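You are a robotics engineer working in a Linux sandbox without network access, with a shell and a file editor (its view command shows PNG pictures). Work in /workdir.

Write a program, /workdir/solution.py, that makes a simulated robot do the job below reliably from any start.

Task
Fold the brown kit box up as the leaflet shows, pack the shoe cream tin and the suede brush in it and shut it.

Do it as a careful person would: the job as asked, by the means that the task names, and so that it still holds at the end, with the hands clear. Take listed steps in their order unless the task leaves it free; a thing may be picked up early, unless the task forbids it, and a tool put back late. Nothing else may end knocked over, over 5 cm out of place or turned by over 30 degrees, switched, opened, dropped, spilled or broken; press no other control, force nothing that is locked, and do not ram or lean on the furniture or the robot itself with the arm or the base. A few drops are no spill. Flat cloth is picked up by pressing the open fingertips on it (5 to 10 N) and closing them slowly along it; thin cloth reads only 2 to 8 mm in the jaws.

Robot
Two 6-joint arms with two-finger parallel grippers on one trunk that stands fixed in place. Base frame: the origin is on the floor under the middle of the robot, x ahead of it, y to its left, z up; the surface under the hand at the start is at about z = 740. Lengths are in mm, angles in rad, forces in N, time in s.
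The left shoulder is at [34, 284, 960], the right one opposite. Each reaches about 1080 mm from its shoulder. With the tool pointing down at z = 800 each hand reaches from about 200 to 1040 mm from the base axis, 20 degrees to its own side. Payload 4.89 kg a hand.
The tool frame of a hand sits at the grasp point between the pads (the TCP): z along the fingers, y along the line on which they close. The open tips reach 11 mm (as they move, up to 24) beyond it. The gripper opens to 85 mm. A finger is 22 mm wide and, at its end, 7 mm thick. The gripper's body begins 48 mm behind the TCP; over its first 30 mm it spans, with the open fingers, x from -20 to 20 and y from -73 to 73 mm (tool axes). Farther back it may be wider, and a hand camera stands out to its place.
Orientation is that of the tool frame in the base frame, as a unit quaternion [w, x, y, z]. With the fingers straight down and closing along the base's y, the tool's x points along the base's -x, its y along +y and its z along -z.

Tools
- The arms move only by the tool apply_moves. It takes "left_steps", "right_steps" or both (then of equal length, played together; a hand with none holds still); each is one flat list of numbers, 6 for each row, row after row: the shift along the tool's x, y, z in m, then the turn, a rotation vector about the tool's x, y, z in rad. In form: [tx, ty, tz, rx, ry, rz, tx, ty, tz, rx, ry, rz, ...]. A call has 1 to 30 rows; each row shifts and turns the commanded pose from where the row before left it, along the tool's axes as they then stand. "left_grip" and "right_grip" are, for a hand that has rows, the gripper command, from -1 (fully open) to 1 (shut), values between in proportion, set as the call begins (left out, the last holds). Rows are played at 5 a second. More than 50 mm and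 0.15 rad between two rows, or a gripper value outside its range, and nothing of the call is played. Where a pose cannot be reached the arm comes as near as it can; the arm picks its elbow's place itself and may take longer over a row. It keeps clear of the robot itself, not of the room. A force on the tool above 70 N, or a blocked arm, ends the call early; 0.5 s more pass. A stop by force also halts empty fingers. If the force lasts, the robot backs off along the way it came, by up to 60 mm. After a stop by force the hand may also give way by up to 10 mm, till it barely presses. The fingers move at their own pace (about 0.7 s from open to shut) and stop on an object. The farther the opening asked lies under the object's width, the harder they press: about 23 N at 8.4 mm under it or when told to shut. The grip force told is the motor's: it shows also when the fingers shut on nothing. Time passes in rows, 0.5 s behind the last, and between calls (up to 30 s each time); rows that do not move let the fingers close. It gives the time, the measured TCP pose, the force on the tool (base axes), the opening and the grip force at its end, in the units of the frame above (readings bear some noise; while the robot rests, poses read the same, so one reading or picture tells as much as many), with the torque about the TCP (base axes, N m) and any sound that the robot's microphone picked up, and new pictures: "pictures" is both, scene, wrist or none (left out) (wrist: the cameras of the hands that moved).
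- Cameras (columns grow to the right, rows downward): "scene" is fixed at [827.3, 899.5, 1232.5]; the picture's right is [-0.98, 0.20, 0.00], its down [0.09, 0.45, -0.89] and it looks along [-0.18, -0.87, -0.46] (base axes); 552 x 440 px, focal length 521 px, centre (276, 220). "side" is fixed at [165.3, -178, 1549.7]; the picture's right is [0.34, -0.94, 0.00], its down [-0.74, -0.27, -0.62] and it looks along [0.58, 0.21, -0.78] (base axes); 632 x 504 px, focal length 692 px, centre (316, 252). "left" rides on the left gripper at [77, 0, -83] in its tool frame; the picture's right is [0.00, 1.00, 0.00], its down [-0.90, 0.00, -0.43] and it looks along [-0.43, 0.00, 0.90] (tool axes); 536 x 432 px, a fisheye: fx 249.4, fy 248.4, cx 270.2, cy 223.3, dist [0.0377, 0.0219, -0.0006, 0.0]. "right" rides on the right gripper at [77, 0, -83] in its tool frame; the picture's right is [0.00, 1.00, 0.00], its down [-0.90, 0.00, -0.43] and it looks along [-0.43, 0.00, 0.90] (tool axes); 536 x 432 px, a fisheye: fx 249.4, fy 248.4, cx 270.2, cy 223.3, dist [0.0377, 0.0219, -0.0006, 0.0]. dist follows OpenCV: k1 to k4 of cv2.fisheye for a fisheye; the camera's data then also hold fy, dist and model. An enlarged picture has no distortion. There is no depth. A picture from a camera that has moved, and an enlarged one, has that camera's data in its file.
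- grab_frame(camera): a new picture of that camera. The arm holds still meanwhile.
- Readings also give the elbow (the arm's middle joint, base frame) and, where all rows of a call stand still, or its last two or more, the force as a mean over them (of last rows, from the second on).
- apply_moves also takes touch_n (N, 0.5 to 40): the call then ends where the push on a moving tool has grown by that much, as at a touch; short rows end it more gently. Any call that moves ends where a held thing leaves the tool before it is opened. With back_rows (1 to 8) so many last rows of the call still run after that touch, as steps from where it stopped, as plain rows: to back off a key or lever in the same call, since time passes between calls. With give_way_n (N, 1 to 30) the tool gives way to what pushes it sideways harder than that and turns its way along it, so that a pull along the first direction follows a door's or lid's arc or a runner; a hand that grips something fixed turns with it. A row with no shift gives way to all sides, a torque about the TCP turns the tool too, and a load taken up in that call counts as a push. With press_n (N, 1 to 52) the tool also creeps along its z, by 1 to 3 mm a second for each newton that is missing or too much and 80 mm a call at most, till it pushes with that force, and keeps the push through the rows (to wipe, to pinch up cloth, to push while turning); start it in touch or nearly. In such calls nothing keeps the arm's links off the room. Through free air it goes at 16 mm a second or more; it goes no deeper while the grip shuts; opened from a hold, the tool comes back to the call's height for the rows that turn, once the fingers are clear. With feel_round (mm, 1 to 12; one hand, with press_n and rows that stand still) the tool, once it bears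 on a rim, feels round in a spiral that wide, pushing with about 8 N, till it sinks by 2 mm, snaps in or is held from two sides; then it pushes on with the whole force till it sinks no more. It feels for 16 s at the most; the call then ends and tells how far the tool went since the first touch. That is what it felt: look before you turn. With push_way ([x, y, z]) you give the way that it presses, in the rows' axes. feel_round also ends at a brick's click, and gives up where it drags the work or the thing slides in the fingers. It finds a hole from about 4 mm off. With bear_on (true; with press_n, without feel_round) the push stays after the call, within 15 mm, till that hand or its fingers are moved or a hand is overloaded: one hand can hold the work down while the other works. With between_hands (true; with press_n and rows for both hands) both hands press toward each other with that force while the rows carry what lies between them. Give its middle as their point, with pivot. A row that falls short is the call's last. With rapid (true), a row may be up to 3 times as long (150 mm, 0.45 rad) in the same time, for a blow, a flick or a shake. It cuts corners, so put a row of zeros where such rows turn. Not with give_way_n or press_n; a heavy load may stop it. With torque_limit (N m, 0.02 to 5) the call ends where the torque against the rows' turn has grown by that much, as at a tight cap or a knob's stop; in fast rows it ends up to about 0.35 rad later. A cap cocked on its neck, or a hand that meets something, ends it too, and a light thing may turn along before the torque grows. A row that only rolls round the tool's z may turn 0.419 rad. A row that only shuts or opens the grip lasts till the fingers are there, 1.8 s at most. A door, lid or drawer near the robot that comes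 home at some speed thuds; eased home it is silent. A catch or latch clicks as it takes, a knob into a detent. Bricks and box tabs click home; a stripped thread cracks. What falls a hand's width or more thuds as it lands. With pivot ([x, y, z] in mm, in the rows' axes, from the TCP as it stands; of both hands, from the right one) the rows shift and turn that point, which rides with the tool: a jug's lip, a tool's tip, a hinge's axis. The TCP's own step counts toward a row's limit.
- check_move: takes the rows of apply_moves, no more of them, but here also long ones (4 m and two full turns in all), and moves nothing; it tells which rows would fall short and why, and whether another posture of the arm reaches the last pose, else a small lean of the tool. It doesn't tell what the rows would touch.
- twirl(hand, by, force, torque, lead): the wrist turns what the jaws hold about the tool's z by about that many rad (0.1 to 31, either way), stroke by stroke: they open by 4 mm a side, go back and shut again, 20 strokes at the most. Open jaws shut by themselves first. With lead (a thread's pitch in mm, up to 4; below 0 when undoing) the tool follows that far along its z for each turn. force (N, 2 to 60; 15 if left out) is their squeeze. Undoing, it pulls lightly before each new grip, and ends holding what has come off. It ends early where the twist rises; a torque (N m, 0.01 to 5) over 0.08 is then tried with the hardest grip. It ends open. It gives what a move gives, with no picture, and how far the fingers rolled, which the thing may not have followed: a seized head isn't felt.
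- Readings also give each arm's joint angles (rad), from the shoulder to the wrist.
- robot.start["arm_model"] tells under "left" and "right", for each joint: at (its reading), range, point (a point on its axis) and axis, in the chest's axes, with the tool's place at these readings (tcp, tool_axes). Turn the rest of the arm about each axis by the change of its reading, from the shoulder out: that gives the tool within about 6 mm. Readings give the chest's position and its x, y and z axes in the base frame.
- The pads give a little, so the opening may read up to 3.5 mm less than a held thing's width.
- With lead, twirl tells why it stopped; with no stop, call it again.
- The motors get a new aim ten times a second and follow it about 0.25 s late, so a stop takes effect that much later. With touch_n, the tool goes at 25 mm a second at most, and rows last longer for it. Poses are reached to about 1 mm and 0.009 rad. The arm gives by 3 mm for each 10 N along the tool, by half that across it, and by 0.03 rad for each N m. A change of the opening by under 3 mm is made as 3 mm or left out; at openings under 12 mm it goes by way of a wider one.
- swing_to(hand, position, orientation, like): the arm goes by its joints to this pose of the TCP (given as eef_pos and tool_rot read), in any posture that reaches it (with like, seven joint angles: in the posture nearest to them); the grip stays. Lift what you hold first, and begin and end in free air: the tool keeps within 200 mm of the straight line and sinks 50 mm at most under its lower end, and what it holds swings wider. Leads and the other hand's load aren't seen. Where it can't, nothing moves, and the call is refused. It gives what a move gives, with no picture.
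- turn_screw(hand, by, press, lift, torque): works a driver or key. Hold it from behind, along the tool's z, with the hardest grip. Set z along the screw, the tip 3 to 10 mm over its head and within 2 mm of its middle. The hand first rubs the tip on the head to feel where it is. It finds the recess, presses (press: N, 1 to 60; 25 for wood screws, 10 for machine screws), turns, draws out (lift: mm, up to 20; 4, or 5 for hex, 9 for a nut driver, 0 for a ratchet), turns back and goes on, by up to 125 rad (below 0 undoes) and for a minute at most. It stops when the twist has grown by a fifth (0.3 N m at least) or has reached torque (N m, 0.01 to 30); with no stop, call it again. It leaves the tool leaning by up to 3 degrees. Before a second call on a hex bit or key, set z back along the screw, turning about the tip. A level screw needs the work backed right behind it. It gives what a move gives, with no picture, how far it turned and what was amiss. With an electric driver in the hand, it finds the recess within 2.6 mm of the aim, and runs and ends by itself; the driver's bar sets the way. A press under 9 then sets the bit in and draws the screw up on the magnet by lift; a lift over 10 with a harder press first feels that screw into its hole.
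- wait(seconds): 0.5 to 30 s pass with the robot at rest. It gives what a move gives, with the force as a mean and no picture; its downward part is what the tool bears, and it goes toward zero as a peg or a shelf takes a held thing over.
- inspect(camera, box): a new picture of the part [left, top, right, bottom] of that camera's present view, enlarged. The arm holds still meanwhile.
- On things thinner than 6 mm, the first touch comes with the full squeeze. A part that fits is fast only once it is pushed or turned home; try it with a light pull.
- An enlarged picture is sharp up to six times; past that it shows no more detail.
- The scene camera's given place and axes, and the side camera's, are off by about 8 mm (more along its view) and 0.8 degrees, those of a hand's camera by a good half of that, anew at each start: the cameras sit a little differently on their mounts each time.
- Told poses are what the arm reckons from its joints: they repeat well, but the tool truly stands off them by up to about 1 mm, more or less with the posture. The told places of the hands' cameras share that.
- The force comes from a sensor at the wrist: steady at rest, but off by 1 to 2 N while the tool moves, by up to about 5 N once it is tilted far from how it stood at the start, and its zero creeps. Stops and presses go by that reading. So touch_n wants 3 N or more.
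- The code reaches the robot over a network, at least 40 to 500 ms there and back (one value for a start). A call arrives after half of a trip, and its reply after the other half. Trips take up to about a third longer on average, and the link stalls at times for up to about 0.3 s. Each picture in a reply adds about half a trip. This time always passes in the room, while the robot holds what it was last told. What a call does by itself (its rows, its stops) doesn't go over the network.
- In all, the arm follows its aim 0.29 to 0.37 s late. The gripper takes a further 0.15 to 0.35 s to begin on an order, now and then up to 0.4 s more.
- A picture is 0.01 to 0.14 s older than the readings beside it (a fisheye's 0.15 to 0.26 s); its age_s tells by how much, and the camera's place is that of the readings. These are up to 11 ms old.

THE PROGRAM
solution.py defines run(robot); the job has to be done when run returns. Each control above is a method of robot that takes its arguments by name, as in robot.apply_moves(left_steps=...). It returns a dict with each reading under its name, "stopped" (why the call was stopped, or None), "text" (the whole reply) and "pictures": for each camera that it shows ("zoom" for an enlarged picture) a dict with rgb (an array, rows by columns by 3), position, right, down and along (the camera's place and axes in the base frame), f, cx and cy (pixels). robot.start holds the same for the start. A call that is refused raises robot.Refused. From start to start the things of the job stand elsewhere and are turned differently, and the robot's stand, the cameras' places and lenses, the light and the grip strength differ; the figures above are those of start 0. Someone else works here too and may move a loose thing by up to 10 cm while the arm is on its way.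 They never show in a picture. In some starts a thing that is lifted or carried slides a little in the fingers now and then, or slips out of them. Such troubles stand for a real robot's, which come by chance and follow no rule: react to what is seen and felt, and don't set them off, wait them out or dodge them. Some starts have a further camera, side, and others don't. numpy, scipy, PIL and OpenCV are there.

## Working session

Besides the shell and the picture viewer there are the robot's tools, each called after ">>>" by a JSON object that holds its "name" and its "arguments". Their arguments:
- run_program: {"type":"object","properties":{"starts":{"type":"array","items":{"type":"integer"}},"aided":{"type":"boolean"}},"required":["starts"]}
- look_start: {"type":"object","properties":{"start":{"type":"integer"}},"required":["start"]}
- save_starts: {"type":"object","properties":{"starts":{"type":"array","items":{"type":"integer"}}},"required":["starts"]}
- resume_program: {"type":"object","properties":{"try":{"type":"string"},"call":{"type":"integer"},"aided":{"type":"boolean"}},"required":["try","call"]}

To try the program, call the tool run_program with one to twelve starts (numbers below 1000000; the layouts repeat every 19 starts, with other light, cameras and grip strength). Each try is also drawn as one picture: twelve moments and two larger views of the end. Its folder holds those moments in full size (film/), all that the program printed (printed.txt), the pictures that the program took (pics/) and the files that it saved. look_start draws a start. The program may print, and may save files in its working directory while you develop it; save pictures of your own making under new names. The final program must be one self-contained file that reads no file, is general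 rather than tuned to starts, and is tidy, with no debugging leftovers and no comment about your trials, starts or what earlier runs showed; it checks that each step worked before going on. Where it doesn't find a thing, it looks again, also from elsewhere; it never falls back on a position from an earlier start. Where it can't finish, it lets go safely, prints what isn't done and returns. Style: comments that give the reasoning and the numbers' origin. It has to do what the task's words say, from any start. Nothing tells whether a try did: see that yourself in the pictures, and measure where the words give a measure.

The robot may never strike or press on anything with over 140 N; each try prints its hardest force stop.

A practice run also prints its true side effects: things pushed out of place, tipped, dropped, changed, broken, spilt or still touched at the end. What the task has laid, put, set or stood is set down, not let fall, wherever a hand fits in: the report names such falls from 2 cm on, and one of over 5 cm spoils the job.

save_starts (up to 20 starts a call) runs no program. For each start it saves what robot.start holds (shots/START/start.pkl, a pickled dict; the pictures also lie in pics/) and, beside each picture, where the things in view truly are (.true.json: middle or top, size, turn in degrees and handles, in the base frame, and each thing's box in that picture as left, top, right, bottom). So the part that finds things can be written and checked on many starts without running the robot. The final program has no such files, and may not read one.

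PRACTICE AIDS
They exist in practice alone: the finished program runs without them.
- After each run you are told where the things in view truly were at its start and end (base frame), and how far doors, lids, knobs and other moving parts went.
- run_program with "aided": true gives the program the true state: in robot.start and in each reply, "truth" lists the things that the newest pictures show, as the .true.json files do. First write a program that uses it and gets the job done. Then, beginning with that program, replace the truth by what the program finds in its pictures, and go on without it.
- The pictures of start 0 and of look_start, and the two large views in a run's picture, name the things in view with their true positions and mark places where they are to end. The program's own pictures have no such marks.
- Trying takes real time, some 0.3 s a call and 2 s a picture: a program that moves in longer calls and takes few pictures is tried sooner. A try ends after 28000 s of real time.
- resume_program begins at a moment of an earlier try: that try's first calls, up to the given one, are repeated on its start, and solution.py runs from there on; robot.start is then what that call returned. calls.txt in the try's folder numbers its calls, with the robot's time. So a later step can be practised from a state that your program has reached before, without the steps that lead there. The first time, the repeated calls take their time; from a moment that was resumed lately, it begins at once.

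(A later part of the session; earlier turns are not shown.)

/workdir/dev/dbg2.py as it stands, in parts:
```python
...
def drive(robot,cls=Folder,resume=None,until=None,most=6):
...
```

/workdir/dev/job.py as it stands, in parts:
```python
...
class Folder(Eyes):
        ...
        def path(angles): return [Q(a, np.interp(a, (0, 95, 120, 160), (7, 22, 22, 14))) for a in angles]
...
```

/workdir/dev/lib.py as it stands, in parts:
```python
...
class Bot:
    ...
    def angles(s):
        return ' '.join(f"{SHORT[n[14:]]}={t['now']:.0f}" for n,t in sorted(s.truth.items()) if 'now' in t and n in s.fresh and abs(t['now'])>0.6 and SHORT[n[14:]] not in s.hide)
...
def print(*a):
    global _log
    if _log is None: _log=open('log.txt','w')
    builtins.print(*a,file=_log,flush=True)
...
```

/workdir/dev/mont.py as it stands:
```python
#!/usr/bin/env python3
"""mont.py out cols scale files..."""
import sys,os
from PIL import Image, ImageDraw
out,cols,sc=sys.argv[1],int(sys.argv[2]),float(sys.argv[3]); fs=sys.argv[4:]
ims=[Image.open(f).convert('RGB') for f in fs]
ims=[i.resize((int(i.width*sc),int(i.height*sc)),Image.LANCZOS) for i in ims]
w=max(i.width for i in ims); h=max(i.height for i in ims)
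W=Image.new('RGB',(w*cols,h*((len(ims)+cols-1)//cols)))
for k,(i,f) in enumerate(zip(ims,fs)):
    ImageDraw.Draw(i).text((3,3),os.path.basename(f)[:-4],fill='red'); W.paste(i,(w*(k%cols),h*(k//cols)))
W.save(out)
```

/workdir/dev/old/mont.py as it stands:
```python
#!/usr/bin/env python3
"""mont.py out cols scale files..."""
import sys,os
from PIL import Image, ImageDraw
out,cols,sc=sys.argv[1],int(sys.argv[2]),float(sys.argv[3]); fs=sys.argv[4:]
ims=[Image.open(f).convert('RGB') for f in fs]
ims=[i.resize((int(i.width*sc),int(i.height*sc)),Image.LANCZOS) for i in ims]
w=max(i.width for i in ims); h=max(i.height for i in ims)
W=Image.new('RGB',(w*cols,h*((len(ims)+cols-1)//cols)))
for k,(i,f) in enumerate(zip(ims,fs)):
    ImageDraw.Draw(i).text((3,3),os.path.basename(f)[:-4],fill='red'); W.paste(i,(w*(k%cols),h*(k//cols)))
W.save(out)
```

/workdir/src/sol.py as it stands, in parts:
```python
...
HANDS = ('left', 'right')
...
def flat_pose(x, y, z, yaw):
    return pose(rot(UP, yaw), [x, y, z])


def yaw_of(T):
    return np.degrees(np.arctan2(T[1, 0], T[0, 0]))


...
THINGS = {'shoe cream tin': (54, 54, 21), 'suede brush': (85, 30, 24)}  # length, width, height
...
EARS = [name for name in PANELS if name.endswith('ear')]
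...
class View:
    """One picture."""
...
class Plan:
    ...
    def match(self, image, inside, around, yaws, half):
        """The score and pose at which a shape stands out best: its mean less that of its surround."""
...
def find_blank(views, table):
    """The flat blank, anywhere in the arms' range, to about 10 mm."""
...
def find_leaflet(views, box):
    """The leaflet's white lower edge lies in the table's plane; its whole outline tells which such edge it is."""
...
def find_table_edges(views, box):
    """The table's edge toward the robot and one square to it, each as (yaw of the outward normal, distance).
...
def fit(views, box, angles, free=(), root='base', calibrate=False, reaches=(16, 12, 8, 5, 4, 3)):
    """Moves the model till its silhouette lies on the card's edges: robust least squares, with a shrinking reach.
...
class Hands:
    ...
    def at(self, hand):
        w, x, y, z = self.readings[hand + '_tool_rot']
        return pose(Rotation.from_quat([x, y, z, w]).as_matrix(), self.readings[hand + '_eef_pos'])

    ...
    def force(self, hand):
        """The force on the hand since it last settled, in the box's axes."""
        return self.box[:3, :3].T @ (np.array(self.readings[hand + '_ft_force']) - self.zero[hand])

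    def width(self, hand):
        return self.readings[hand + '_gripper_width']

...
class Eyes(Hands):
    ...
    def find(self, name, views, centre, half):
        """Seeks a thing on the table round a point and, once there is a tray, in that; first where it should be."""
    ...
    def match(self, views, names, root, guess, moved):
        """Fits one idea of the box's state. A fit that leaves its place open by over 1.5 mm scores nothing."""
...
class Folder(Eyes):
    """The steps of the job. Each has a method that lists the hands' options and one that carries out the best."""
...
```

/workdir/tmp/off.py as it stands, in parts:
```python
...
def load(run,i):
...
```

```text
truly, at the end (base frame, mm): brown kit box middle [563.0, 114.0, 741.0], turned -59.0 degrees; brown kit box inside top [565.0, 115.0, 743.0], turned -59.0 degrees; suede brush middle [545.0, 146.0, 755.0], turned -149.0 degrees; brown kit box wall top middle [496.0, 74.0, 793.0], turned to 89.7 degrees (shut 90.0, open 0.0); brown kit box lid middle [569.0, 118.0, 792.0], turned to 92.5 degrees (shut 90.0, open 0.0); brown kit box lid flap middle [503.0, 78.0, 771.0], turned to 87.2 degrees (shut 90.0, open 0.0); brown kit box inner wall middle [499.0, 76.0, 767.0], turned to 89.5 degrees (shut 90.0, open 0.0); brown kit box front wall middle [493.0, 72.0, 767.0], turned to 89.4 degrees (shut 90.0, open 0.0); brown kit box right front ear middle [531.0, 16.0, 767.0], turned to 89.6 degrees (shut 90.0, open 0.0); brown kit box left front ear middle [461.0, 131.0, 767.0], turned to 89.6 degrees (shut 90.0, open 0.0); brown kit box left lid wing middle [519.0, 195.0, 773.0], turned to 90.6 degrees (shut 90.0, open 0.0); brown kit box right lid wing middle [614.0, 37.0, 773.0], turned to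 90.6 degrees (shut 90.0, open 0.0); brown kit box left side middle [514.0, 197.0, 767.0], turned to 90.7 degrees (shut 90.0, open 0.0); brown kit box right side middle [613.0, 31.0, 767.0], turned to 89.3 degrees (shut 90.0, open 0.0); brown kit box back wall middle [634.0, 157.0, 767.0], turned to 87.5 degrees (shut 90.0, open 0.0); brown kit box right back ear middle [666.0, 96.0, 767.0], turned to 89.5 degrees (shut 90.0, open 0.0)
truly, parts that move: brown kit box left back ear turns from 90 (shut) to 0 (open) degrees: 0 at the start, -21.7 to 164.1 on the way, 89.5 at the end; brown kit box left side turns from 90 (shut) to 0 (open) degrees: 0 at the start, 0 to 144.2 on the way, 90.7 at the end; brown kit box left lid wing turns from 90 (shut) to 0 (open) degrees: 0 at the start, 0 to 163.8 on the way, 90.6 at the end; brown kit box left front ear turns from 90 (shut) to 0 (open) degrees: -0 at the start, -21.8 to 164.1 on the way, 89.6 at the end; brown kit box right front ear turns from 90 (shut) to 0 (open) degrees: -0 at the start, -13.6 to 163.4 on the way, 89.6 at the end; brown kit box back wall turns from 90 (shut) to 0 (open) degrees: -0 at the start, -0 to 90.5 on the way, 87.5 at the end; brown kit box right side turns from 90 (shut) to 0 (open) degrees: 0 at the start, 0 to 141.2 on the way, 89.3 at the end; brown kit box lid turns from 90 (shut) to 0 (open) degrees: 0 at the start, -0.5 to 92.5 on the way, 92.5 at the end
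The box is folded, packed and shut.

start 135: the program ran to its end; ended at 801 s after 369 calls; force stops 0; side effects: none; picture: runs/065_start135/film.png
truly, at the start (base frame, mm): brown kit box middle [599.0, 46.0, 741.0], turned -42.0 degrees; shoe cream tin middle [423.0, -133.0, 750.0], turned -153.0 degrees; brown kit box inside top [600.0, 47.0, 743.0], turned -42.0 degrees; suede brush middle [574.0, -201.0, 752.0], turned -119.0 degrees; leaflet middle [830.0, -258.0, 873.0], turned -149.0 degrees; brown kit box left back ear middle [579.0, 207.0, 741.0], turned to 0.0 degrees (shut 90.0, open 0.0); brown kit box left side middle [508.0, 128.0, 741.0], turned to 0.0 degrees (shut 90.0, open 0.0); brown kit box back wall middle [670.0, 126.0, 741.0], turned to -0.0 degrees (shut 90.0, open 0.0); brown kit box left lid wing middle [658.0, 279.0, 741.0], turned to 0.0 degrees (shut 90.0, open 0.0); brown kit box lid middle [739.0, 202.0, 741.0], turned to 0.0 degrees (shut 90.0, open 0.0); brown kit box right front ear middle [618.0, -115.0, 741.0], turned to -0.0 degrees (shut 90.0, open 0.0); brown kit box left front ear middle [436.0, 48.0, 741.0], turned to -0.0 degrees (shut 90.0, open 0.0); brown kit box front wall middle [527.0, -34.0, 741.0], turned to -0.0 degrees (shut 90.0, open 0.0); brown kit box right back ear middle [761.0, 44.0, 741.0], turned to 0.0 degrees (shut 90.0, open 0.0); brown kit box right side middle [690.0, -36.0, 741.0], turned to 0.0 degrees (shut 90.0, open 0.0); brown kit box lid flap middle [804.0, 274.0, 741.0], turned to 0.0 degrees (shut 90.0, open 0.0)
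truly, at the end (base frame, mm): brown kit box middle [591.0, 39.0, 741.0], turned -42.0 degrees; shoe cream tin middle [626.0, 9.0, 753.0], turned -46.0 degrees; brown kit box inside top [592.0, 40.0, 743.0], turned -42.0 degrees; suede brush middle [565.0, 65.0, 755.0], turned -133.0 degrees; brown kit box wall top middle [538.0, -19.0, 793.0], turned to 89.3 degrees (shut 90.0, open 0.0); brown kit box lid middle [596.0, 44.0, 792.0], turned to 92.5 degrees (shut 90.0, open 0.0); brown kit box lid flap middle [543.0, -13.0, 771.0], turned to 87.2 degrees (shut 90.0, open 0.0); brown kit box inner wall middle [540.0, -16.0, 768.0], turned to 89.9 degrees (shut 90.0, open 0.0); brown kit box front wall middle [536.0, -22.0, 767.0], turned to 89.4 degrees (shut 90.0, open 0.0); brown kit box right front ear middle [588.0, -65.0, 767.0], turned to 89.6 degrees (shut 90.0, open 0.0); brown kit box left front ear middle [489.0, 26.0, 767.0], turned to 89.6 degrees (shut 90.0, open 0.0); brown kit box right lid wing middle [661.0, -20.0, 773.0], turned to 90.8 degrees (shut 90.0, open 0.0); brown kit box left lid wing middle [526.0, 103.0, 773.0], turned to 93.4 degrees (shut 90.0, open 0.0); brown kit box right side middle [662.0, -27.0, 767.0], turned to 89.3 degrees (shut 90.0, open 0.0); brown kit box left side middle [520.0, 104.0, 767.0], turned to 91.0 degrees (shut 90.0, open 0.0); brown kit box back wall middle [647.0, 100.0, 767.0], turned to 87.5 degrees (shut 90.0, open 0.0)
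truly, parts that move: brown kit box left back ear turns from 90 (shut) to 0 (open) degrees: 0 at the start, -21.6 to 165.7 on the way, 89.5 at the end; brown kit box left side turns from 90 (shut) to 0 (open) degrees: 0 at the start, 0 to 144.2 on the way, 91 at the end; brown kit box back wall turns from 90 (shut) to 0 (open) degrees: -0 at the start, -0 to 90.5 on the way, 87.5 at the end; brown kit box left lid wing turns from 90 (shut) to 0 (open) degrees: 0 at the start, 0 to 169.8 on the way, 93.4 at the end; brown kit box lid turns from 90 (shut) to 0 (open) degrees: 0 at the start, -0.8 to 92.5 on the way, 92.5 at the end; brown kit box right front ear turns from 90 (shut) to 0 (open) degrees: -0 at the start, -14.4 to 166 on the way, 89.6 at the end; brown kit box left front ear turns from 90 (shut) to 0 (open) degrees: -0 at the start, -21.7 to 166.2 on the way, 89.6 at the end; brown kit box front wall turns from 90 (shut) to 0 (open) degrees: -0 at the start, -0 to 91.3 on the way, 89.4 at the end
The box is folded, packed and shut.
```

```bash
cd /workdir; ls runs/065_start130/pics | grep png | tr '\n' ' '; ls runs/065_start134/pics | grep png | tail -24 | tr '\n' ' '
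```

```text
000_left.png 000_right.png 000_scene.png 000_side.png 005_left.png 006_right.png 007_scene.png 010_left.png 013_left.png 016_left.png 021_right.png 024_right.png 027_right.png 030_scene.png 039_left.png 041_right.png 042_scene.png 062_left.png 063_right.png 064_scene.png 068_left.png 069_right.png 070_scene.png 077_left.png 078_right.png 079_scene.png 083_left.png 084_right.png 085_scene.png 104_left.png 105_right.png 106_scene.png 109_left.png 110_right.png 111_scene.png 119_left.png 120_right.png 121_scene.png 124_left.png 125_right.png 126_scene.png 137_left.png 138_right.png 139_scene.png 142_left.png 143_right.png 144_scene.png 151_left.png 152_right.png 153_scene.png 156_left.png 157_right.png 158_scene.png 169_left.png 170_right.png 171_scene.png 174_left.png 175_right.png 176_scene.png 180_left.png 181_right.png 182_scene.png 229_left.png 230_right.png 231_scene.png 233_left.png 234_right.png 235_scene.png 238_left.png 239_right.png 240_scene.png 244_left.png 245_right.png 246_scene.png 269_left.png 270_right.png 271_scene.png 273_left.png 274_right.png 275_scene.png 278_left.png 279_right.png 280_scene.png 284_left.png 285_right.png 286_scene.png 292_left.png 293_right.png 294_scene.png 297_left.png 298_right.png 299_scene.png 303_left.png 304_right.png 305_scene.png 337_left.png 338_right.png 339_scene.png 341_left.png 342_right.png 343_scene.png 346_left.png 347_right.png 348_scene.png 352_left.png 353_right.png 354_scene.png 385_left.png 386_right.png 387_scene.png 330_right.png 334_right.png 337_left.png 338_right.png 339_scene.png 344_right.png 346_right.png 350_right.png 353_left.png 354_right.png 355_scene.png 360_right.png 363_left.png 364_right.png 365_scene.png 388_left.png 389_right.png 390_scene.png 393_left.png 394_right.png 395_scene.png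 400_left.png 401_right.png 402_scene.png 
```

View /workdir/runs/065_start130/film.png

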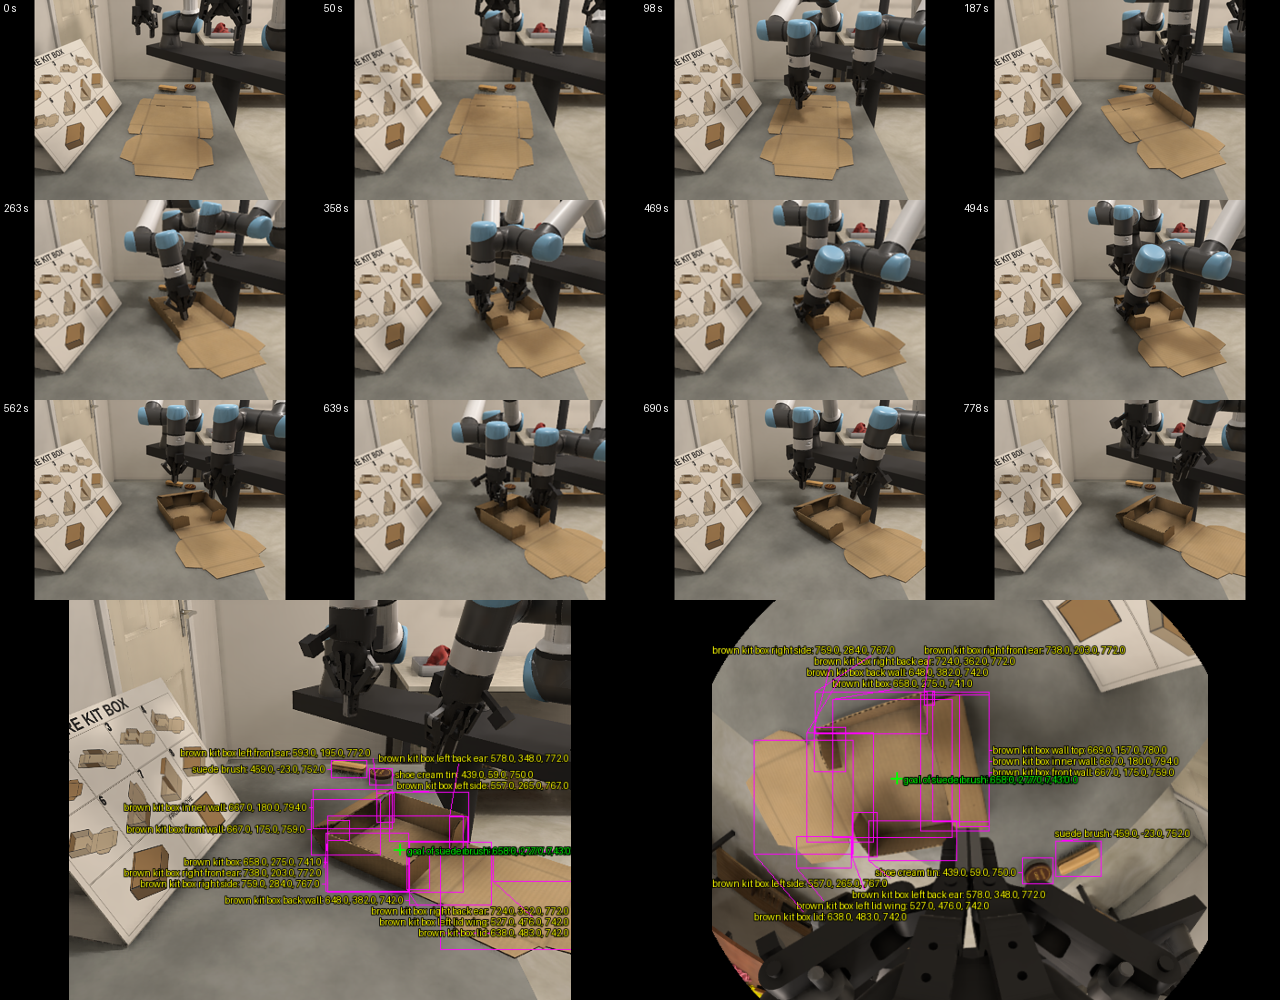

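```bash
cd /workdir; python3 dev/mont.py tmp/m.png 4 0.6 runs/065_start130/pics/{180_left,181_right,229_left,230_right,269_left,270_right,337_left,338_right}.png runs/065_start134/pics/{334_right,338_right,344_right,360_right}.png; cat dev/dbg2.py; cat dev/sum.sh; sed -n '155,215p' runs/065_start130/calls.txt | awk '{printf "%s:%s:%s ",$1,$2,substr($4,1,1)}'
```

```text
import sys,pickle,time,inspect,builtins,traceback,os
sys.path.insert(0,'/workdir/src')
import sol
from sol import *
SHORT={'left side':'LS','right side':'RS','left front ear':'LFE','right front ear':'RFE','left back ear':'LBE','right back ear':'RBE','front wall':'FW','wall top':'WT','inner wall':'IW','back wall':'BW','lid':'LID','lid flap':'FLAP','left lid wing':'LW','right lid wing':'RW'}
def fmt(v): return '('+','.join(f'{x:.1f}' for x in v)+')'
_log=open('log.txt','w')
def log(*a): builtins.print(*a,file=_log,flush=True)
class Dbg:
    n=0; truth=None; shown=None; fresh=set(); retries=0
    def call(s,name,**k):
        s.n+=1; r=super().call(name,**k)
        if r.get('truth'): s.truth={**(s.truth or {}),**{t['name']:t for t in r['truth']}}; s.fresh={t['name'] for t in r['truth']}
        ex=[l for l in r['text'].split('\n') if not l.startswith(('left_','right_','chest','time_s','stopped in','stops so far')) and 'joints allow' not in l]
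        if name=='apply_moves' and (r['stopped'] or ex): log(f'  ![{s.n}]',(r['stopped'] or '')[:100],' | '.join(ex)[:110])
        return r
    def tangles(s): return {n[14:]:t['now'] for n,t in (s.truth or {}).items() if 'now' in t and n in s.fresh}
    def terr(s):
        if not s.truth or s.box is None: return ''
        A={**s.angles,**s.tangles()}; F=panel_frames(A,s.root); P=[];Q=[]
        for n,(par,h,o,_) in PANELS.items():
            if n in('left side','right side','front wall','back wall','lid','lid flap') and 'brown kit box '+n in s.fresh: P.append(apply(F[n],[*h,1.35])[:2]); Q.append(s.truth['brown kit box '+n]['pivot'][:2])
        if len(P)<2: return ''
        P=np.array(P,float); Q=np.array(Q,float); p=P-P.mean(0); q=Q-Q.mean(0)
        R=rot(UP,np.degrees(np.arctan2((p[:,0]*q[:,1]-p[:,1]*q[:,0]).sum(),(p*q).sum())))
        D=inv(s.box)@pose(R,[*(Q.mean(0)-R[:2,:2]@P.mean(0)),740]); return 'd'+fmt([*D[:2,3],yaw_of(D)])
    def changes(s):
        A=s.tangles(); s.shown=s.shown or {}; out=[f'{SHORT[n]}={a:.0f}' for n,a in sorted(A.items()) if abs(a-s.shown.get(n,0))>1.5]
        s.shown.update({n:a for n,a in A.items() if abs(a-s.shown.get(n,0))>1.5}); return ' '.join(out)
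    def here(s,h): return inv(s.box)@s.at(h)
    def move(s,h,path,*a,**k):
        try: return super().move(h,path,*a,**k)
        finally:
            f=[x for x in inspect.stack(0)[1:5] if x.function not in('go','grip')][0]
            if s.box is not None and f.function!='follow': log(f' [{s.n}] {f.function}:{f.lineno}',h[0].upper()+fmt(apply(s.here(h),[0,0,24])),'F'+fmt(s.force(h)),f'w{s.width(h):.0f}' if s.width(h)>1 else '',s.changes(),s.terr())
    def nudge(s,goals):
        super().nudge(goals); log(f' [{s.n}] both',*[h[0].upper()+fmt(apply(s.here(h),[0,0,24]))+' F'+fmt(s.force(h)) for h in goals],s.changes(),s.terr())
    def plan(s,ways):
        m,p=s.best(ways); log(f' plan {m:.0f}',[(x[0][0],round(np.degrees(np.arccos(min(1,-x[1][2,2])))) if isinstance(x[1],np.ndarray) else '') for x in ([] if p is None else [p] if isinstance(p[0],str) else p)])
        if m<0: raise Failed('there is no room for the hands')
        return p
    def carry(s,goal):
        D=inv(s.box)@goal; log('  room carry',fmt([*D[:2,3],yaw_of(D)])); super().carry(goal)
    def match(s,*a):
        r=super().match(*a); s.scores=getattr(s,'scores',[])+[round(float(r[0]),2)]; return r
    def look(s,*names,**k):
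        before=(s.box,dict(s.angles),s.root); s.scores=[]
        try: return super().look(*names,**k)
        finally:
            A=s.tangles(); D=inv(before[0])@s.box
            log(f' [{s.n}] LOOK',s.root[0],s.scores,fmt([*D[:2,3],yaw_of(D)]),s.terr(),' '.join(f'{SHORT[n]}={a:.0f}/{A.get(n,-99):.0f}' for n,a in s.angles.items() if n in names or abs(a-A.get(n,a))>6))
    def state(s): return {**{k:v for k,v in s.__dict__.items() if k not in('robot','readings','truth','n','retries','shown')},'t':s.readings['time_s']}
def drive(robot,cls=Folder,resume=None,until=None,most=6):
    s=type('J',(Dbg,cls),{})(robot); states={}; first=0
    def say(*a):
        log(' RETRY',*a); s.retries+=1
        if s.retries>most: raise SystemError('too many retries')
    sol.print=say
    if resume is None and robot.start['time_s']>5:
        import glob
        c=[(sum(np.linalg.norm(st['aim'][h][:3,3]-s.at(h)[:3,3]) for h in HANDS)+abs(st['t']-robot.start['time_s']),f.split('/')[-2],i) for f in sorted(glob.glob('/workdir/runs/*/states2.pkl')) for i,st in pickle.load(open(f,'rb')).items()]
        log('resume',min(c)); resume=min(c)[1:]
    if resume: first=resume[1]; s.__dict__.update(pickle.load(open(f'/workdir/runs/{resume[0]}/states2.pkl','rb'))[first]); s.aim={h:s.at(h) for h in HANDS}
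    jobs=[(steps[i:],zone,i==0) for steps,zone in s.stretches() for i in range(len(steps))]
    for i,job in enumerate(jobs):
        label=job[0][0].label
        if i<first: continue
        states[i]=pickle.loads(pickle.dumps(s.state())); pickle.dump(states,open('states2.pkl','wb'))
        if until is not None and i>(until(first) if callable(until) else until): break
        log(f'== {i} {label} @{s.n} t={s.readings["time_s"]:.0f} cpu={time.process_time():.0f}')
        try: ok=s.attempt(*job)
        except Exception: ok=False; log(traceback.format_exc())
        if not ok: log('NOT OK',label); builtins.print('not ok',i,label); break
        if i==0: log('  table',round(s.table,1),s.terr(),np.round(s.table_edges).tolist(),list(s.things))
    log('END',s.n,f't={s.readings["time_s"]:.0f}',' '.join(f'{SHORT[n]}={a:.0f}' for n,a in sorted(s.tangles().items())))
#!/bin/bash
# sum.sh RUN : one line per notable event
for d in /workdir/runs/$1_start*; do echo "## $(basename $d)"; grep -h "RETRY\|  room\|END\|NOT OK\|Error\|limit\|blocked" $d/log.txt | cut -c1-130; done
155:378.9:g 156:382.2:a 157:384.3:a 158:386.3:a 159:387.8:a 160:389.4:a 161:392.3:a 162:394.6:a 163:397.4:a 164:399.0:a 165:400.5:a 166:406.3:a 167:409.6:a 168:410.9:a 169:415.3:a 170:417.5:a 171:419.3:a 172:421.0:a 173:422.9:a 174:424.6:a 175:426.3:a 176:428.1:a 177:429.6:a 178:431.5:a 179:433.4:a 180:437.2:a 181:439.4:a 182:441.3:a 183:443.3:a 184:445.2:a 185:447.1:a 186:449.5:a 187:451.4:a 188:453.2:a 189:455.1:a 190:457.0:a 191:459.1:a 192:460.9:a 193:462.6:a 194:464.3:a 195:466.3:a 196:468.7:a 197:471.6:a 198:471.9:g 199:472.2:g 200:472.6:g 201:476.1:a 202:476.3:g 203:476.7:g 204:477.1:g 205:480.5:a 206:485.7:a 207:486.0:g 208:486.4:g 209:486.7:g 210:488.6:a 211:491.4:a 212:493.4:a 213:493.6:g 214:494.0:g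 215:494.3:g 
```

View /workdir/tmp/m.png

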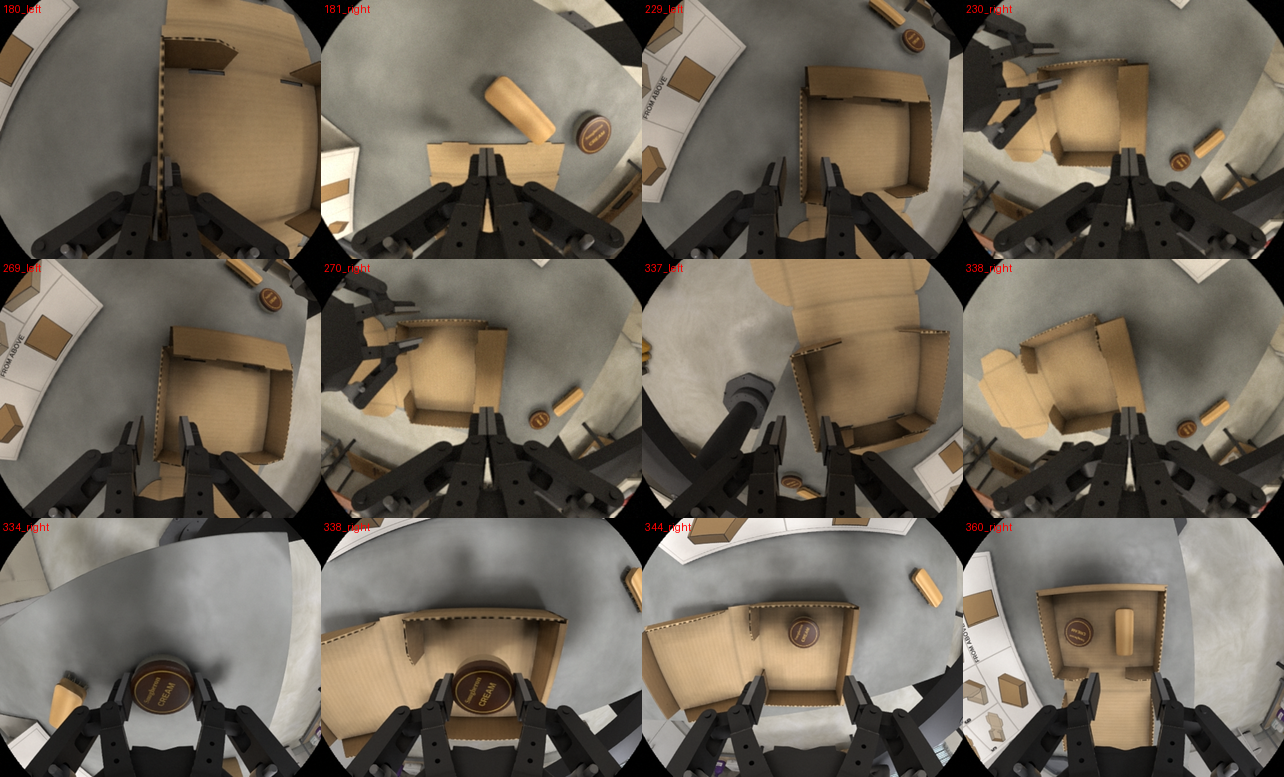

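```bash
cd /workdir; cat > solution.py <<'EOF'
import sys; sys.path.insert(0,'/workdir/dev')
from dbg2 import *
def run(robot): drive(robot,until=7,most=1)
EOF
```

```text
(no output)
```

>>> {"name": "run_program", "arguments": {"starts": [130,111], "aided": true}}

```text
start 130: the program ran to its end; ended at 484 s after 203 calls; force stops 0; side effects: none; picture: runs/066_start130/film.png
truly, at the start (base frame, mm): brown kit box middle [681.0, 167.0, 741.0], turned -51.0 degrees; shoe cream tin middle [439.0, 59.0, 750.0], turned -159.0 degrees; brown kit box inside top [682.0, 168.0, 743.0], turned -51.0 degrees; suede brush middle [524.0, -5.0, 752.0], turned -64.0 degrees; brown kit box right front ear middle [673.0, 5.0, 741.0], turned to -0.0 degrees (shut 90.0, open 0.0); brown kit box inner wall middle [552.0, 65.0, 741.0], turned to -0.0 degrees (shut 90.0, open 0.0); brown kit box wall top middle [574.0, 83.0, 741.0], turned to -0.0 degrees (shut 90.0, open 0.0); brown kit box left back ear middle [688.0, 329.0, 741.0], turned to 0.0 degrees (shut 90.0, open 0.0); brown kit box front wall middle [597.0, 101.0, 741.0], turned to -0.0 degrees (shut 90.0, open 0.0); brown kit box left lid wing middle [777.0, 387.0, 741.0], turned to 0.0 degrees (shut 90.0, open 0.0); brown kit box left side middle [604.0, 263.0, 741.0], turned to 0.0 degrees (shut 90.0, open 0.0); brown kit box back wall middle [764.0, 234.0, 741.0], turned to -0.0 degrees (shut 90.0, open 0.0); brown kit box lid middle [844.0, 298.0, 741.0], turned to 0.0 degrees (shut 90.0, open 0.0); brown kit box right side middle [757.0, 72.0, 741.0], turned to 0.0 degrees (shut 90.0, open 0.0); brown kit box left front ear middle [520.0, 196.0, 741.0], turned to -0.0 degrees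 (shut 90.0, open 0.0); brown kit box lid flap middle [921.0, 359.0, 741.0], turned to 0.0 degrees (shut 90.0, open 0.0)
truly, at the end (base frame, mm): brown kit box middle [651.0, 184.0, 741.0], turned -52.0 degrees; shoe cream tin middle [439.0, 59.0, 750.0], turned -159.0 degrees; brown kit box inside top [653.0, 185.0, 743.0], turned -52.0 degrees; suede brush middle [524.0, -5.0, 752.0], turned -64.0 degrees; brown kit box left side middle [592.0, 260.0, 767.0], turned to 90.8 degrees (shut 90.0, open 0.0); brown kit box left back ear middle [673.0, 286.0, 767.0], turned to 86.7 degrees (shut 90.0, open 0.0); brown kit box left front ear middle [548.0, 189.0, 767.0], turned to 89.6 degrees (shut 90.0, open 0.0); brown kit box wall top middle [589.0, 136.0, 793.0], turned to 89.9 degrees (shut 90.0, open 0.0); brown kit box inner wall middle [592.0, 138.0, 767.0], turned to 89.3 degrees (shut 90.0, open 0.0); brown kit box front wall middle [586.0, 134.0, 767.0], turned to 89.4 degrees (shut 90.0, open 0.0); brown kit box back wall middle [736.0, 249.0, 742.0], turned to 0.1 degrees (shut 90.0, open 0.0); brown kit box right front ear middle [630.0, 82.0, 767.0], turned to 89.6 degrees (shut 90.0, open 0.0); brown kit box right back ear middle [757.0, 179.0, 767.0], turned to 84.8 degrees (shut 90.0, open 0.0); brown kit box right side middle [710.0, 107.0, 767.0], turned to 89.2 degrees (shut 90.0, open 0.0); brown kit box left lid wing middle [751.0, 402.0, 742.0], turned to 0.0 degrees (shut 90.0, open 0.0); brown kit box lid middle [817.0, 312.0, 742.0], turned to -0.1 degrees (shut 90.0, open 0.0)
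truly, parts that move: brown kit box right front ear turns from 90 (shut) to 0 (open) degrees: -0 at the start, -17.5 to 163.8 on the way, 89.6 at the end; brown kit box inner wall turns from 90 (shut) to 0 (open) degrees: -0 at the start, -0 to 109.2 on the way, 89.3 at the end; brown kit box wall top turns from 90 (shut) to 0 (open) degrees: -0 at the start, -0 to 97.9 on the way, 89.9 at the end; brown kit box left back ear turns from 90 (shut) to 0 (open) degrees: 0 at the start, -20.2 to 161.7 on the way, 86.7 at the end; brown kit box front wall turns from 90 (shut) to 0 (open) degrees: -0 at the start, -0 to 91.3 on the way, 89.4 at the end; brown kit box left lid wing turns from 90 (shut) to 0 (open) degrees: 0 at the start, 0 to 0 on the way, 0 at the end; brown kit box left side turns from 90 (shut) to 0 (open) degrees: 0 at the start, 0 to 143.6 on the way, 90.8 at the end; brown kit box back wall turns from 90 (shut) to 0 (open) degrees: -0 at the start, -0 to 0.3 on the way, 0.1 at the end

start 111: the program ran to its end; ended at 432 s after 201 calls; force stops 0; side effects: none; picture: runs/066_start111/film.png
truly, at the start (base frame, mm): brown kit box middle [681.0, 167.0, 741.0], turned -51.0 degrees; shoe cream tin middle [439.0, 59.0, 750.0], turned -159.0 degrees; brown kit box inside top [682.0, 168.0, 743.0], turned -51.0 degrees; suede brush middle [524.0, -5.0, 752.0], turned -64.0 degrees; brown kit box right front ear middle [673.0, 5.0, 741.0], turned to -0.0 degrees (shut 90.0, open 0.0); brown kit box inner wall middle [552.0, 65.0, 741.0], turned to -0.0 degrees (shut 90.0, open 0.0); brown kit box wall top middle [574.0, 83.0, 741.0], turned to -0.0 degrees (shut 90.0, open 0.0); brown kit box front wall middle [597.0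, 101.0, 741.0], turned to -0.0 degrees (shut 90.0, open 0.0); brown kit box left side middle [604.0, 263.0, 741.0], turned to 0.0 degrees (shut 90.0, open 0.0); brown kit box left front ear middle [520.0, 196.0, 741.0], turned to -0.0 degrees (shut 90.0, open 0.0); brown kit box right side middle [757.0, 72.0, 741.0], turned to 0.0 degrees (shut 90.0, open 0.0); brown kit box left back ear middle [688.0, 329.0, 741.0], turned to 0.0 degrees (shut 90.0, open 0.0); brown kit box left lid wing middle [777.0, 387.0, 741.0], turned to 0.0 degrees (shut 90.0, open 0.0); brown kit box back wall middle [764.0, 234.0, 741.0], turned to -0.0 degrees (shut 90.0, open 0.0); brown kit box right back ear middle [840.0, 138.0, 741.0], turned to 0.0 degrees (shut 90.0, open 0.0)
truly, at the end (base frame, mm): brown kit box middle [674.0, 165.0, 741.0], turned -61.0 degrees; shoe cream tin middle [439.0, 59.0, 750.0], turned -159.0 degrees; brown kit box inside top [676.0, 166.0, 743.0], turned -61.0 degrees; suede brush middle [524.0, -5.0, 752.0], turned -64.0 degrees; brown kit box left side middle [628.0, 249.0, 767.0], turned to 90.8 degrees (shut 90.0, open 0.0); brown kit box left back ear middle [711.0, 262.0, 767.0], turned to 87.8 degrees (shut 90.0, open 0.0); brown kit box left front ear middle [573.0, 186.0, 767.0], turned to 89.6 degrees (shut 90.0, open 0.0); brown kit box wall top middle [605.0, 127.0, 793.0], turned to 90.1 degrees (shut 90.0, open 0.0); brown kit box inner wall middle [608.0, 129.0, 767.0], turned to 89.1 degrees (shut 90.0, open 0.0); brown kit box back wall middle [768.0, 216.0, 741.0], turned to -0.0 degrees (shut 90.0, open 0.0); brown kit box front wall middle [602.0, 126.0, 767.0], turned to 89.4 degrees (shut 90.0, open 0.0); brown kit box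 right front ear middle [638.0, 68.0, 767.0], turned to 89.6 degrees (shut 90.0, open 0.0); brown kit box right back ear middle [776.0, 143.0, 767.0], turned to 87.8 degrees (shut 90.0, open 0.0); brown kit box right side middle [720.0, 80.0, 767.0], turned to 89.3 degrees (shut 90.0, open 0.0); brown kit box left lid wing middle [807.0, 364.0, 742.0], turned to 0.0 degrees (shut 90.0, open 0.0); brown kit box lid middle [858.0, 265.0, 741.0], turned to 0.0 degrees (shut 90.0, open 0.0)
truly, parts that move: brown kit box right front ear turns from 90 (shut) to 0 (open) degrees: -0 at the start, -20.4 to 167.4 on the way, 89.6 at the end; brown kit box inner wall turns from 90 (shut) to 0 (open) degrees: -0 at the start, -0 to 108.5 on the way, 89.1 at the end; brown kit box wall top turns from 90 (shut) to 0 (open) degrees: -0 at the start, -0 to 97.6 on the way, 90.1 at the end; brown kit box front wall turns from 90 (shut) to 0 (open) degrees: -0 at the start, -0 to 91.3 on the way, 89.4 at the end; brown kit box left side turns from 90 (shut) to 0 (open) degrees: 0 at the start, 0 to 143.2 on the way, 90.8 at the end; brown kit box left front ear turns from 90 (shut) to 0 (open) degrees: -0 at the start, -19 to 168 on the way, 89.6 at the end; brown kit box right side turns from 90 (shut) to 0 (open) degrees: 0 at the start, 0 to 143.8 on the way, 89.3 at the end; brown kit box left back ear turns from 90 (shut) to 0 (open) degrees: 0 at the start, -19 to 165.6 on the way, 87.8 at the end
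```

```bash
cd /workdir; sed -n '128,156p' runs/065_start130/calls.txt | awk '{printf "%s:%s:%s ",$1,$2,substr($4,1,1)}'; echo; sed -n '/== 7/,$p' runs/066_start130/log.txt | cut -c1-135; cat runs/065_start130/pics/175_right.json | tr -d ' \n' | cut -c1-500; sed -n 1,60p src/p2.py | grep -n "def __init__\|picture\[" 
```

```text
128:331.3:a 129:338.2:a 130:338.5:g 131:338.9:g 132:339.3:g 133:340.9:a 134:342.9:a 135:344.5:a 136:349.0:a 137:351.9:a 138:353.8:a 139:356.2:a 140:357.5:a 141:359.6:a 142:359.9:g 143:360.3:g 144:360.7:g 145:366.8:a 146:370.4:a 147:370.6:g 148:371.0:g 149:371.4:g 150:373.4:a 151:375.9:a 152:377.8:a 153:378.1:g 154:378.5:g 155:378.9:g 156:382.2:a 
== 7 front wall up and rolled over @145 t=366 cpu=86
 plan 14 [('r', ''), ('l', 2)]
 [150] LOOK b [0.96] (-0.0,-0.8,-0.0) d(-0.0,0.6,0.3) 
 [151] front:1440 L(-96.3,29.6,3.9) F(0.0,-0.1,0.0) w46  d(-0.0,0.6,0.3)
 [152] front:1441 L(-96.3,29.6,3.8) F(0.0,-0.1,0.2) w3 LS=92 d(-0.1,0.3,0.2)
 [153] bear:1182 L(-96.3,29.5,1.3) F(1.1,-0.2,33.5) w3  d(-0.1,0.3,0.2)
 [156] LOOK b [0.92] (-0.2,0.3,-0.1) d(0.2,0.0,0.3) 
 [157] feel_beside:1213 R(-16.0,-207.0,6.7) F(-0.0,-0.4,-0.1)   d(0.0,0.1,0.4)
  ![158] stopped in row 7 (right hand): the force on the tool changed by as much as was asked; the commanded  
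 [158] feel_beside:1215 R(-15.7,-207.5,-0.3) F(-0.3,0.3,-0.3)   d(-0.1,-0.0,0.3)
 [159] pry:1235 R(-16.1,-199.3,0.1) F(-0.3,0.2,-0.3)   d(-0.1,-0.0,0.3)
 [160] pry:1241 R(-16.3,-198.4,-0.3) F(-0.5,-7.7,3.3)   d(0.0,0.1,0.4)
 [161] pry:1241 R(-16.1,-198.3,-0.2) F(0.0,-9.3,2.3)   d(-0.2,0.4,0.5)
 [162] pry:1241 R(-16.0,-197.9,-0.1) F(0.3,-13.1,5.1)   d(-0.2,0.7,0.5)
 [163] pry:1242 R(-15.5,-187.8,38.0) F(1.8,-9.5,1.7)  FW=8 IW=13 WT=14 d(-0.3,1.8,0.7)
 [164] pry:1245 R(-15.9,-203.6,12.3) F(-0.1,0.7,-0.2)  FW=0 IW=1 WT=1 d(-0.3,1.8,0.7)
 [165] pry:1235 R(-16.3,-197.4,-0.0) F(0.7,-3.8,1.1)   d(-0.3,1.8,0.7)
 [166] pry:1241 R(-16.3,-197.4,-0.0) F(-0.9,-7.0,1.8)   d(-0.3,1.8,0.7)
 [167] pry:1241 R(-16.2,-197.3,0.1) F(-0.5,-10.4,2.4)   d(-0.3,1.8,0.7)
 [168] pry:1242 R(-16.6,-147.1,87.1) F(-0.2,-3.1,0.7)  FW=46 IW=10 WT=13 d(-0.6,2.3,0.8)
 [169] pry:1245 R(-16.4,-203.1,31.0) F(-0.4,0.8,-0.1)  FW=21 IW=1 WT=3 d(-0.6,2.3,0.8)
 [170] roll_wall:1389 R(10.0,-205.8,9.0) F(-0.3,0.2,-0.1)   d(-0.5,2.2,0.8)
 [171] roll_wall:1391 R(10.3,-106.8,75.6) F(0.1,-1.6,0.4)  FW=75 IW=6 LFE=89 WT=8 d(-0.5,2.2,0.8)
 [172] roll_wall:1395 R(10.2,-93.5,75.6) F(-0.4,-2.3,0.8)  FW=85 d(-0.5,2.0,0.9)
 [173] roll_wall:1395 R(10.3,-87.5,75.0) F(-1.0,-1.9,0.3)  FW=90 IW=4 RFE=90 d(-0.5,2.0,0.9)
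 [174] roll_wall:1395 R(10.1,-82.9,74.2) F(-0.8,-5.7,4.4)  IW=7 LFE=101 RFE=93 WT=13 d(-0.5,2.0,0.9)
 [175] roll_wall:1395 R(10.2,-77.8,72.6) F(-1.0,-6.0,6.0)  FW=91 IW=10 LFE=110 RFE=95 WT=22 d(-0.6,2.3,0.8)
 [176] roll_wall:1395 R(10.2,-72.5,68.5) F(-1.0,-3.2,7.6)  RFE=97 WT=39 d(-0.6,2.3,0.8)
 [177] roll_wall:1395 R(10.1,-71.0,66.4) F(0.2,-1.2,11.8)  IW=13 WT=44 d(-0.7,2.2,0.9)
 [178] roll_wall:1395 R(10.0,-69.3,59.2) F(-0.7,1.9,9.4)  FW=89 IW=17 LFE=90 RS=84 WT=64 d(-0.7,2.2,0.9)
 [179] roll_wall:1395 R(10.0,-69.4,58.8) F(-0.7,1.8,8.8)  WT=66 d(-0.7,2.2,0.9)
 [180] front:1458 R(10.5,-46.2,56.6) F(0.4,-1.7,2.7)  FW=91 IW=13 LFE=93 RS=87 WT=75 d(-0.7,2.2,0.9)
 [181] front:1459 R(10.8,-45.6,52.6) F(0.3,0.6,2.6) w50 FW=88 LFE=90 RFE=95 WT=78 d(-0.5,2.0,0.9)
 [182] front:1460 R(35.8,-63.5,52.0) F(-1.4,0.5,1.4) w51 FW=81 RFE=92 WT=86 d(-0.5,2.0,0.9)
 [183] close_wall:1409 R(35.7,-63.1,42.8) F(0.2,0.2,6.3) w51 IW=19 RS=90 WT=90 d(-0.7,1.7,1.0)
  ![184] stopped in row 5 (right hand): the held thing left the tool; the commanded pose is now the measured  
 [184] close_wall:1409 R(35.3,-62.1,35.5) F(0.1,0.5,2.1) w44 FW=90 WT=96 d(-0.7,1.7,1.0)
 [185] close_wall:1409 R(35.1,-62.6,35.2) F(0.2,0.4,2.8) w45 RFE=90 d(-0.7,1.7,1.0)
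 [186] close_wall:1409 R(35.4,-64.3,28.9) F(0.1,1.2,5.6) w38 IW=32 WT=98 d(-0.6,1.6,0.9)
 [187] close_wall:1409 R(35.5,-67.1,21.5) F(-0.5,2.4,4.8) w32 IW=47 d(-0.6,1.6,0.9)
 [188] close_wall:1409 R(34.8,-69.2,12.0) F(0.4,2.5,3.2) w28 IW=60 d(-0.5,1.5,0.8)
 [189] close_wall:1414 R(33.8,-75.0,12.1) F(-3.2,9.7,2.2) w18 IW=88 WT=80 d(-0.7,-1.5,-0.1)
 [190] close_wall:1414 R(33.9,-79.9,12.2) F(-2.2,4.1,2.1) w9 IW=109 WT=71 d(-0.6,-1.9,-0.4)
 [191] seat_tabs:1424 R(35.7,-79.9,14.0) F(0.2,0.6,-0.2) w24 IW=100 RS=89 WT=79 d(-0.5,-1.7,-0.3)
 [192] seat_tabs:1425 R(34.8,-80.4,70.4) F(0.2,0.4,-0.8) w24  d(-0.5,-1.7,-0.3)
 [193] seat_tabs:1426 R(35.2,-78.2,64.2) F(0.0,0.2,0.2)   d(-0.5,-1.7,-0.3)
  ![194]  heard: click, click
 [194] seat_tabs:1429 R(34.9,-77.9,54.9) F(0.2,-0.1,1.3)  IW=99 WT=80 d(-0.5,-1.7,-0.3)
 [195] seat_tabs:1429 R(34.9,-77.7,54.6) F(0.7,-0.4,10.4)   d(-0.5,-1.7,-0.3)
 [196] seat_tabs:1429 R(35.0,-76.8,53.9) F(-0.1,-0.5,17.7)  IW=94 WT=86 d(-0.5,-1.7,-0.3)
 [197] seat_tabs:1429 R(35.0,-76.7,53.4) F(0.0,-2.6,23.4)  IW=90 WT=90 d(-0.5,-1.7,-0.3)
 [198] seat_tabs:1432 R(34.3,-77.9,75.5) F(-0.3,-0.0,-0.9)   d(-0.6,-1.6,-0.2)
 [199] release:784 L(-99.2,27.8,-2.8) F(-1.5,0.0,22.0) w35  d(0.1,-1.8,0.0)
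 [203] LOOK b [0.99, 0.99, 0.94] (0.3,-2.5,-0.3) d(-0.1,0.5,0.3) FW=90/89
END 203 t=483 BW=0 FW=89 IW=89 LBE=87 LFE=90 LW=0 LS=91 LID=-0 RBE=85 RFE=90 RS=89 WT=90
{"position":[541.1,-63.4,903.4],"right":[-0.9248,0.3803,-0.0012],"down":[0.3431,0.8358,0.4286],"along":[0.164,0.396,-0.9035],"f":249.4,"cx":270.2,"cy":223.3,"fy":248.4,"dist":[0.0377,0.0219,-0.0006,0.0],"model":"fisheye","age_s":0.182}
19:    def __init__(self, name):
28:    def __init__(self, camera, picture):
30:        self.told = pose(axes(picture['along'], picture['right']), picture['position'])
31:        rgb = cv2.GaussianBlur(picture['rgb'].astype(np.float32), (0, 0), 0.7)
```

```bash
cd /workdir; grep -h "table\|room" runs/066_*/log.txt | cut -c1-150; cat > tmp/rebuild.py <<'EOF'
"""rebuild(run, looks): the Folder's state from the pictures that a run of the final file saved."""
import sys,json,glob,pickle; sys.path.insert(0,'/workdir/src')
from sol import *
from PIL import Image
def files(run): return sorted(f for f in glob.glob(f'/workdir/runs/{run}/pics/*.png') if not f.split('/')[-1].startswith('000'))
def pic(f): return {**json.load(open(f[:-4]+'.json')),'rgb':np.array(Image.open(f).convert('RGB'))}
def blank():
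    rd={}
    for h in HANDS: rd.update({h+'_tool_rot':[0,0,1,0],h+'_eef_pos':[400,0,1000],h+'_gripper_width':0,h+'_ft_force':[0,0,0]})
    class R: start=rd; Refused=ValueError
    return Folder(R)
def views(s,fs): return [View(s.cameras[f[:-4].split('_')[-1]],pic(f)) for f in fs]
def surveyed(run,table):
    s=blank(); F=files(run); score,box=find_blank(views(s,F[:3]),740.); V=views(s,F[3:10]); found=fit(V,box,{},calibrate=True)
    s.box=found.box; s.table=s.box[2,3]
    for c in {v.camera for v in V}: c.grey=np.median([v.grey for v in V if v.camera is c])
    s.table_edges=find_table_edges(V[:-1],s.box); s.leaflet=find_leaflet(V,s.box)[1]
    for n in THINGS: s.find(n,V[:-1],s.box[:3,3],550)
    s.table=table; s.box=fit(V,flat_pose(*s.box[:2,3],table,yaw_of(s.box)),{},calibrate=True,reaches=(6,4,3)).box
    return s
def relook(s,run,n,names=(),guess={}):
    fs=[f for f in files(run) if n<=int(f.split('/')[-1][:3])<n+3]
    for moved in (False,True):
        sc,box,ang,root=s.match(views(s,fs),names,'base',guess,moved)
        if sc>0.6: break
    s.box,s.angles=box,ang; print(n,round(sc,2),np.round([*box[:2,3],yaw_of(box)],1),{k[:1]+k.split()[1][:1]+k.split()[-1][:1]:round(float(a)) for k,a in ang.items()})
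def state(s): return {k:v for k,v in s.__dict__.items() if k not in('robot','readings','aim')}
EOF
python3 - <<'EOF'
import sys; sys.path.insert(0,'/workdir/tmp')
from rebuild import *
for run in ('065_start130','066_start130'):
    print(run,[ (f.split('/')[-1][:5],pic(f)['position'][2]) for f in files(run) if 'scene' not in f and 165<int(f.split('/')[-1][:3])<185])
s=surveyed('065_start130',740.5); print(np.round([*s.box[:2,3],yaw_of(s.box)],1),[np.round(c.mount,2) for c in s.cameras.values()])
s.angles={'left side':80,'right side':80,**dict.fromkeys(EARS,89)}
s.box=flat_pose(650,150,740.5,-22)
relook(s,'065_start130',169); relook(s,'065_start130',169,tuple(s.angles)); relook(s,'065_start130',174)
pickle.dump(state(s),open('/workdir/tmp/st130.pkl','wb'))
s.angles['right side']=91; relook(s,'065_start130',180)
EOF
```

```text
 [23] feel_table:1063 R(0.2,1.6,5.5) F(0.3,-0.7,-0.2)   d(0.8,1.4,0.1)
 [24] feel_table:1066 R(0.3,1.4,105.5) F(0.3,-0.6,-1.5)   d(0.8,1.4,0.1)
  table 740.1 d(0.8,1.4,0.1) [[135.0, -150.0], [225.0, -254.0]] ['shoe cream tin', 'suede brush']
  room carry (0.0,0.0,-10.0)
 [23] feel_table:1063 R(-0.6,-0.2,3.5) F(0.0,0.0,1.3)   d(0.3,0.7,0.3)
 [24] feel_table:1066 R(-0.8,-0.5,103.3) F(-0.1,-0.1,-0.7)   d(0.3,0.7,0.3)
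  table 741.3 d(0.3,0.7,0.4) [[134.0, -145.0], [224.0, -258.0]] ['shoe cream tin', 'suede brush']
  room carry (-28.1,-3.4,-0.0)
065_start130 [('169_l', 1001.5), ('170_r', 907.7), ('174_l', 949.0), ('175_r', 903.4), ('180_l', 876.3), ('181_r', 903.9)]
066_start130 [('170_l', 1002.4), ('171_r', 907.4), ('175_l', 920.8), ('176_r', 903.4), ('181_l', 849.2), ('182_r', 903.7)]
[679.8 167.2 -51.8] [array([ 0.85, -3.03, -1.58, -0.03, -0.36, -0.26]), array([-1.62,  3.63,  3.38,  0.06, -0.29,  0.57]), array([-7.06, -3.16, -8.81, -0.32,  0.53,  0.22])]
169 0.99 [634.6 203.2 -22.6] {'lss': 79, 'rss': 80, 'lfe': 89, 'lbe': 89, 'rfe': 89, 'rbe': 89}
169 0.99 [634.7 203.4 -22.5] {'lss': 79, 'rss': 80, 'lfe': 92, 'lbe': 89, 'rfe': 87, 'rbe': 118}
174 0.94 [634.4 202.8 -22.6] {'lss': 80, 'rss': 79, 'lfe': 91, 'lbe': 87, 'rfe': 87, 'rbe': 118}
180 0.89 [634.8 202.9 -22.8] {'lss': 80, 'rss': 91, 'lfe': 90, 'lbe': 86, 'rfe': 87, 'rbe': 118}
```

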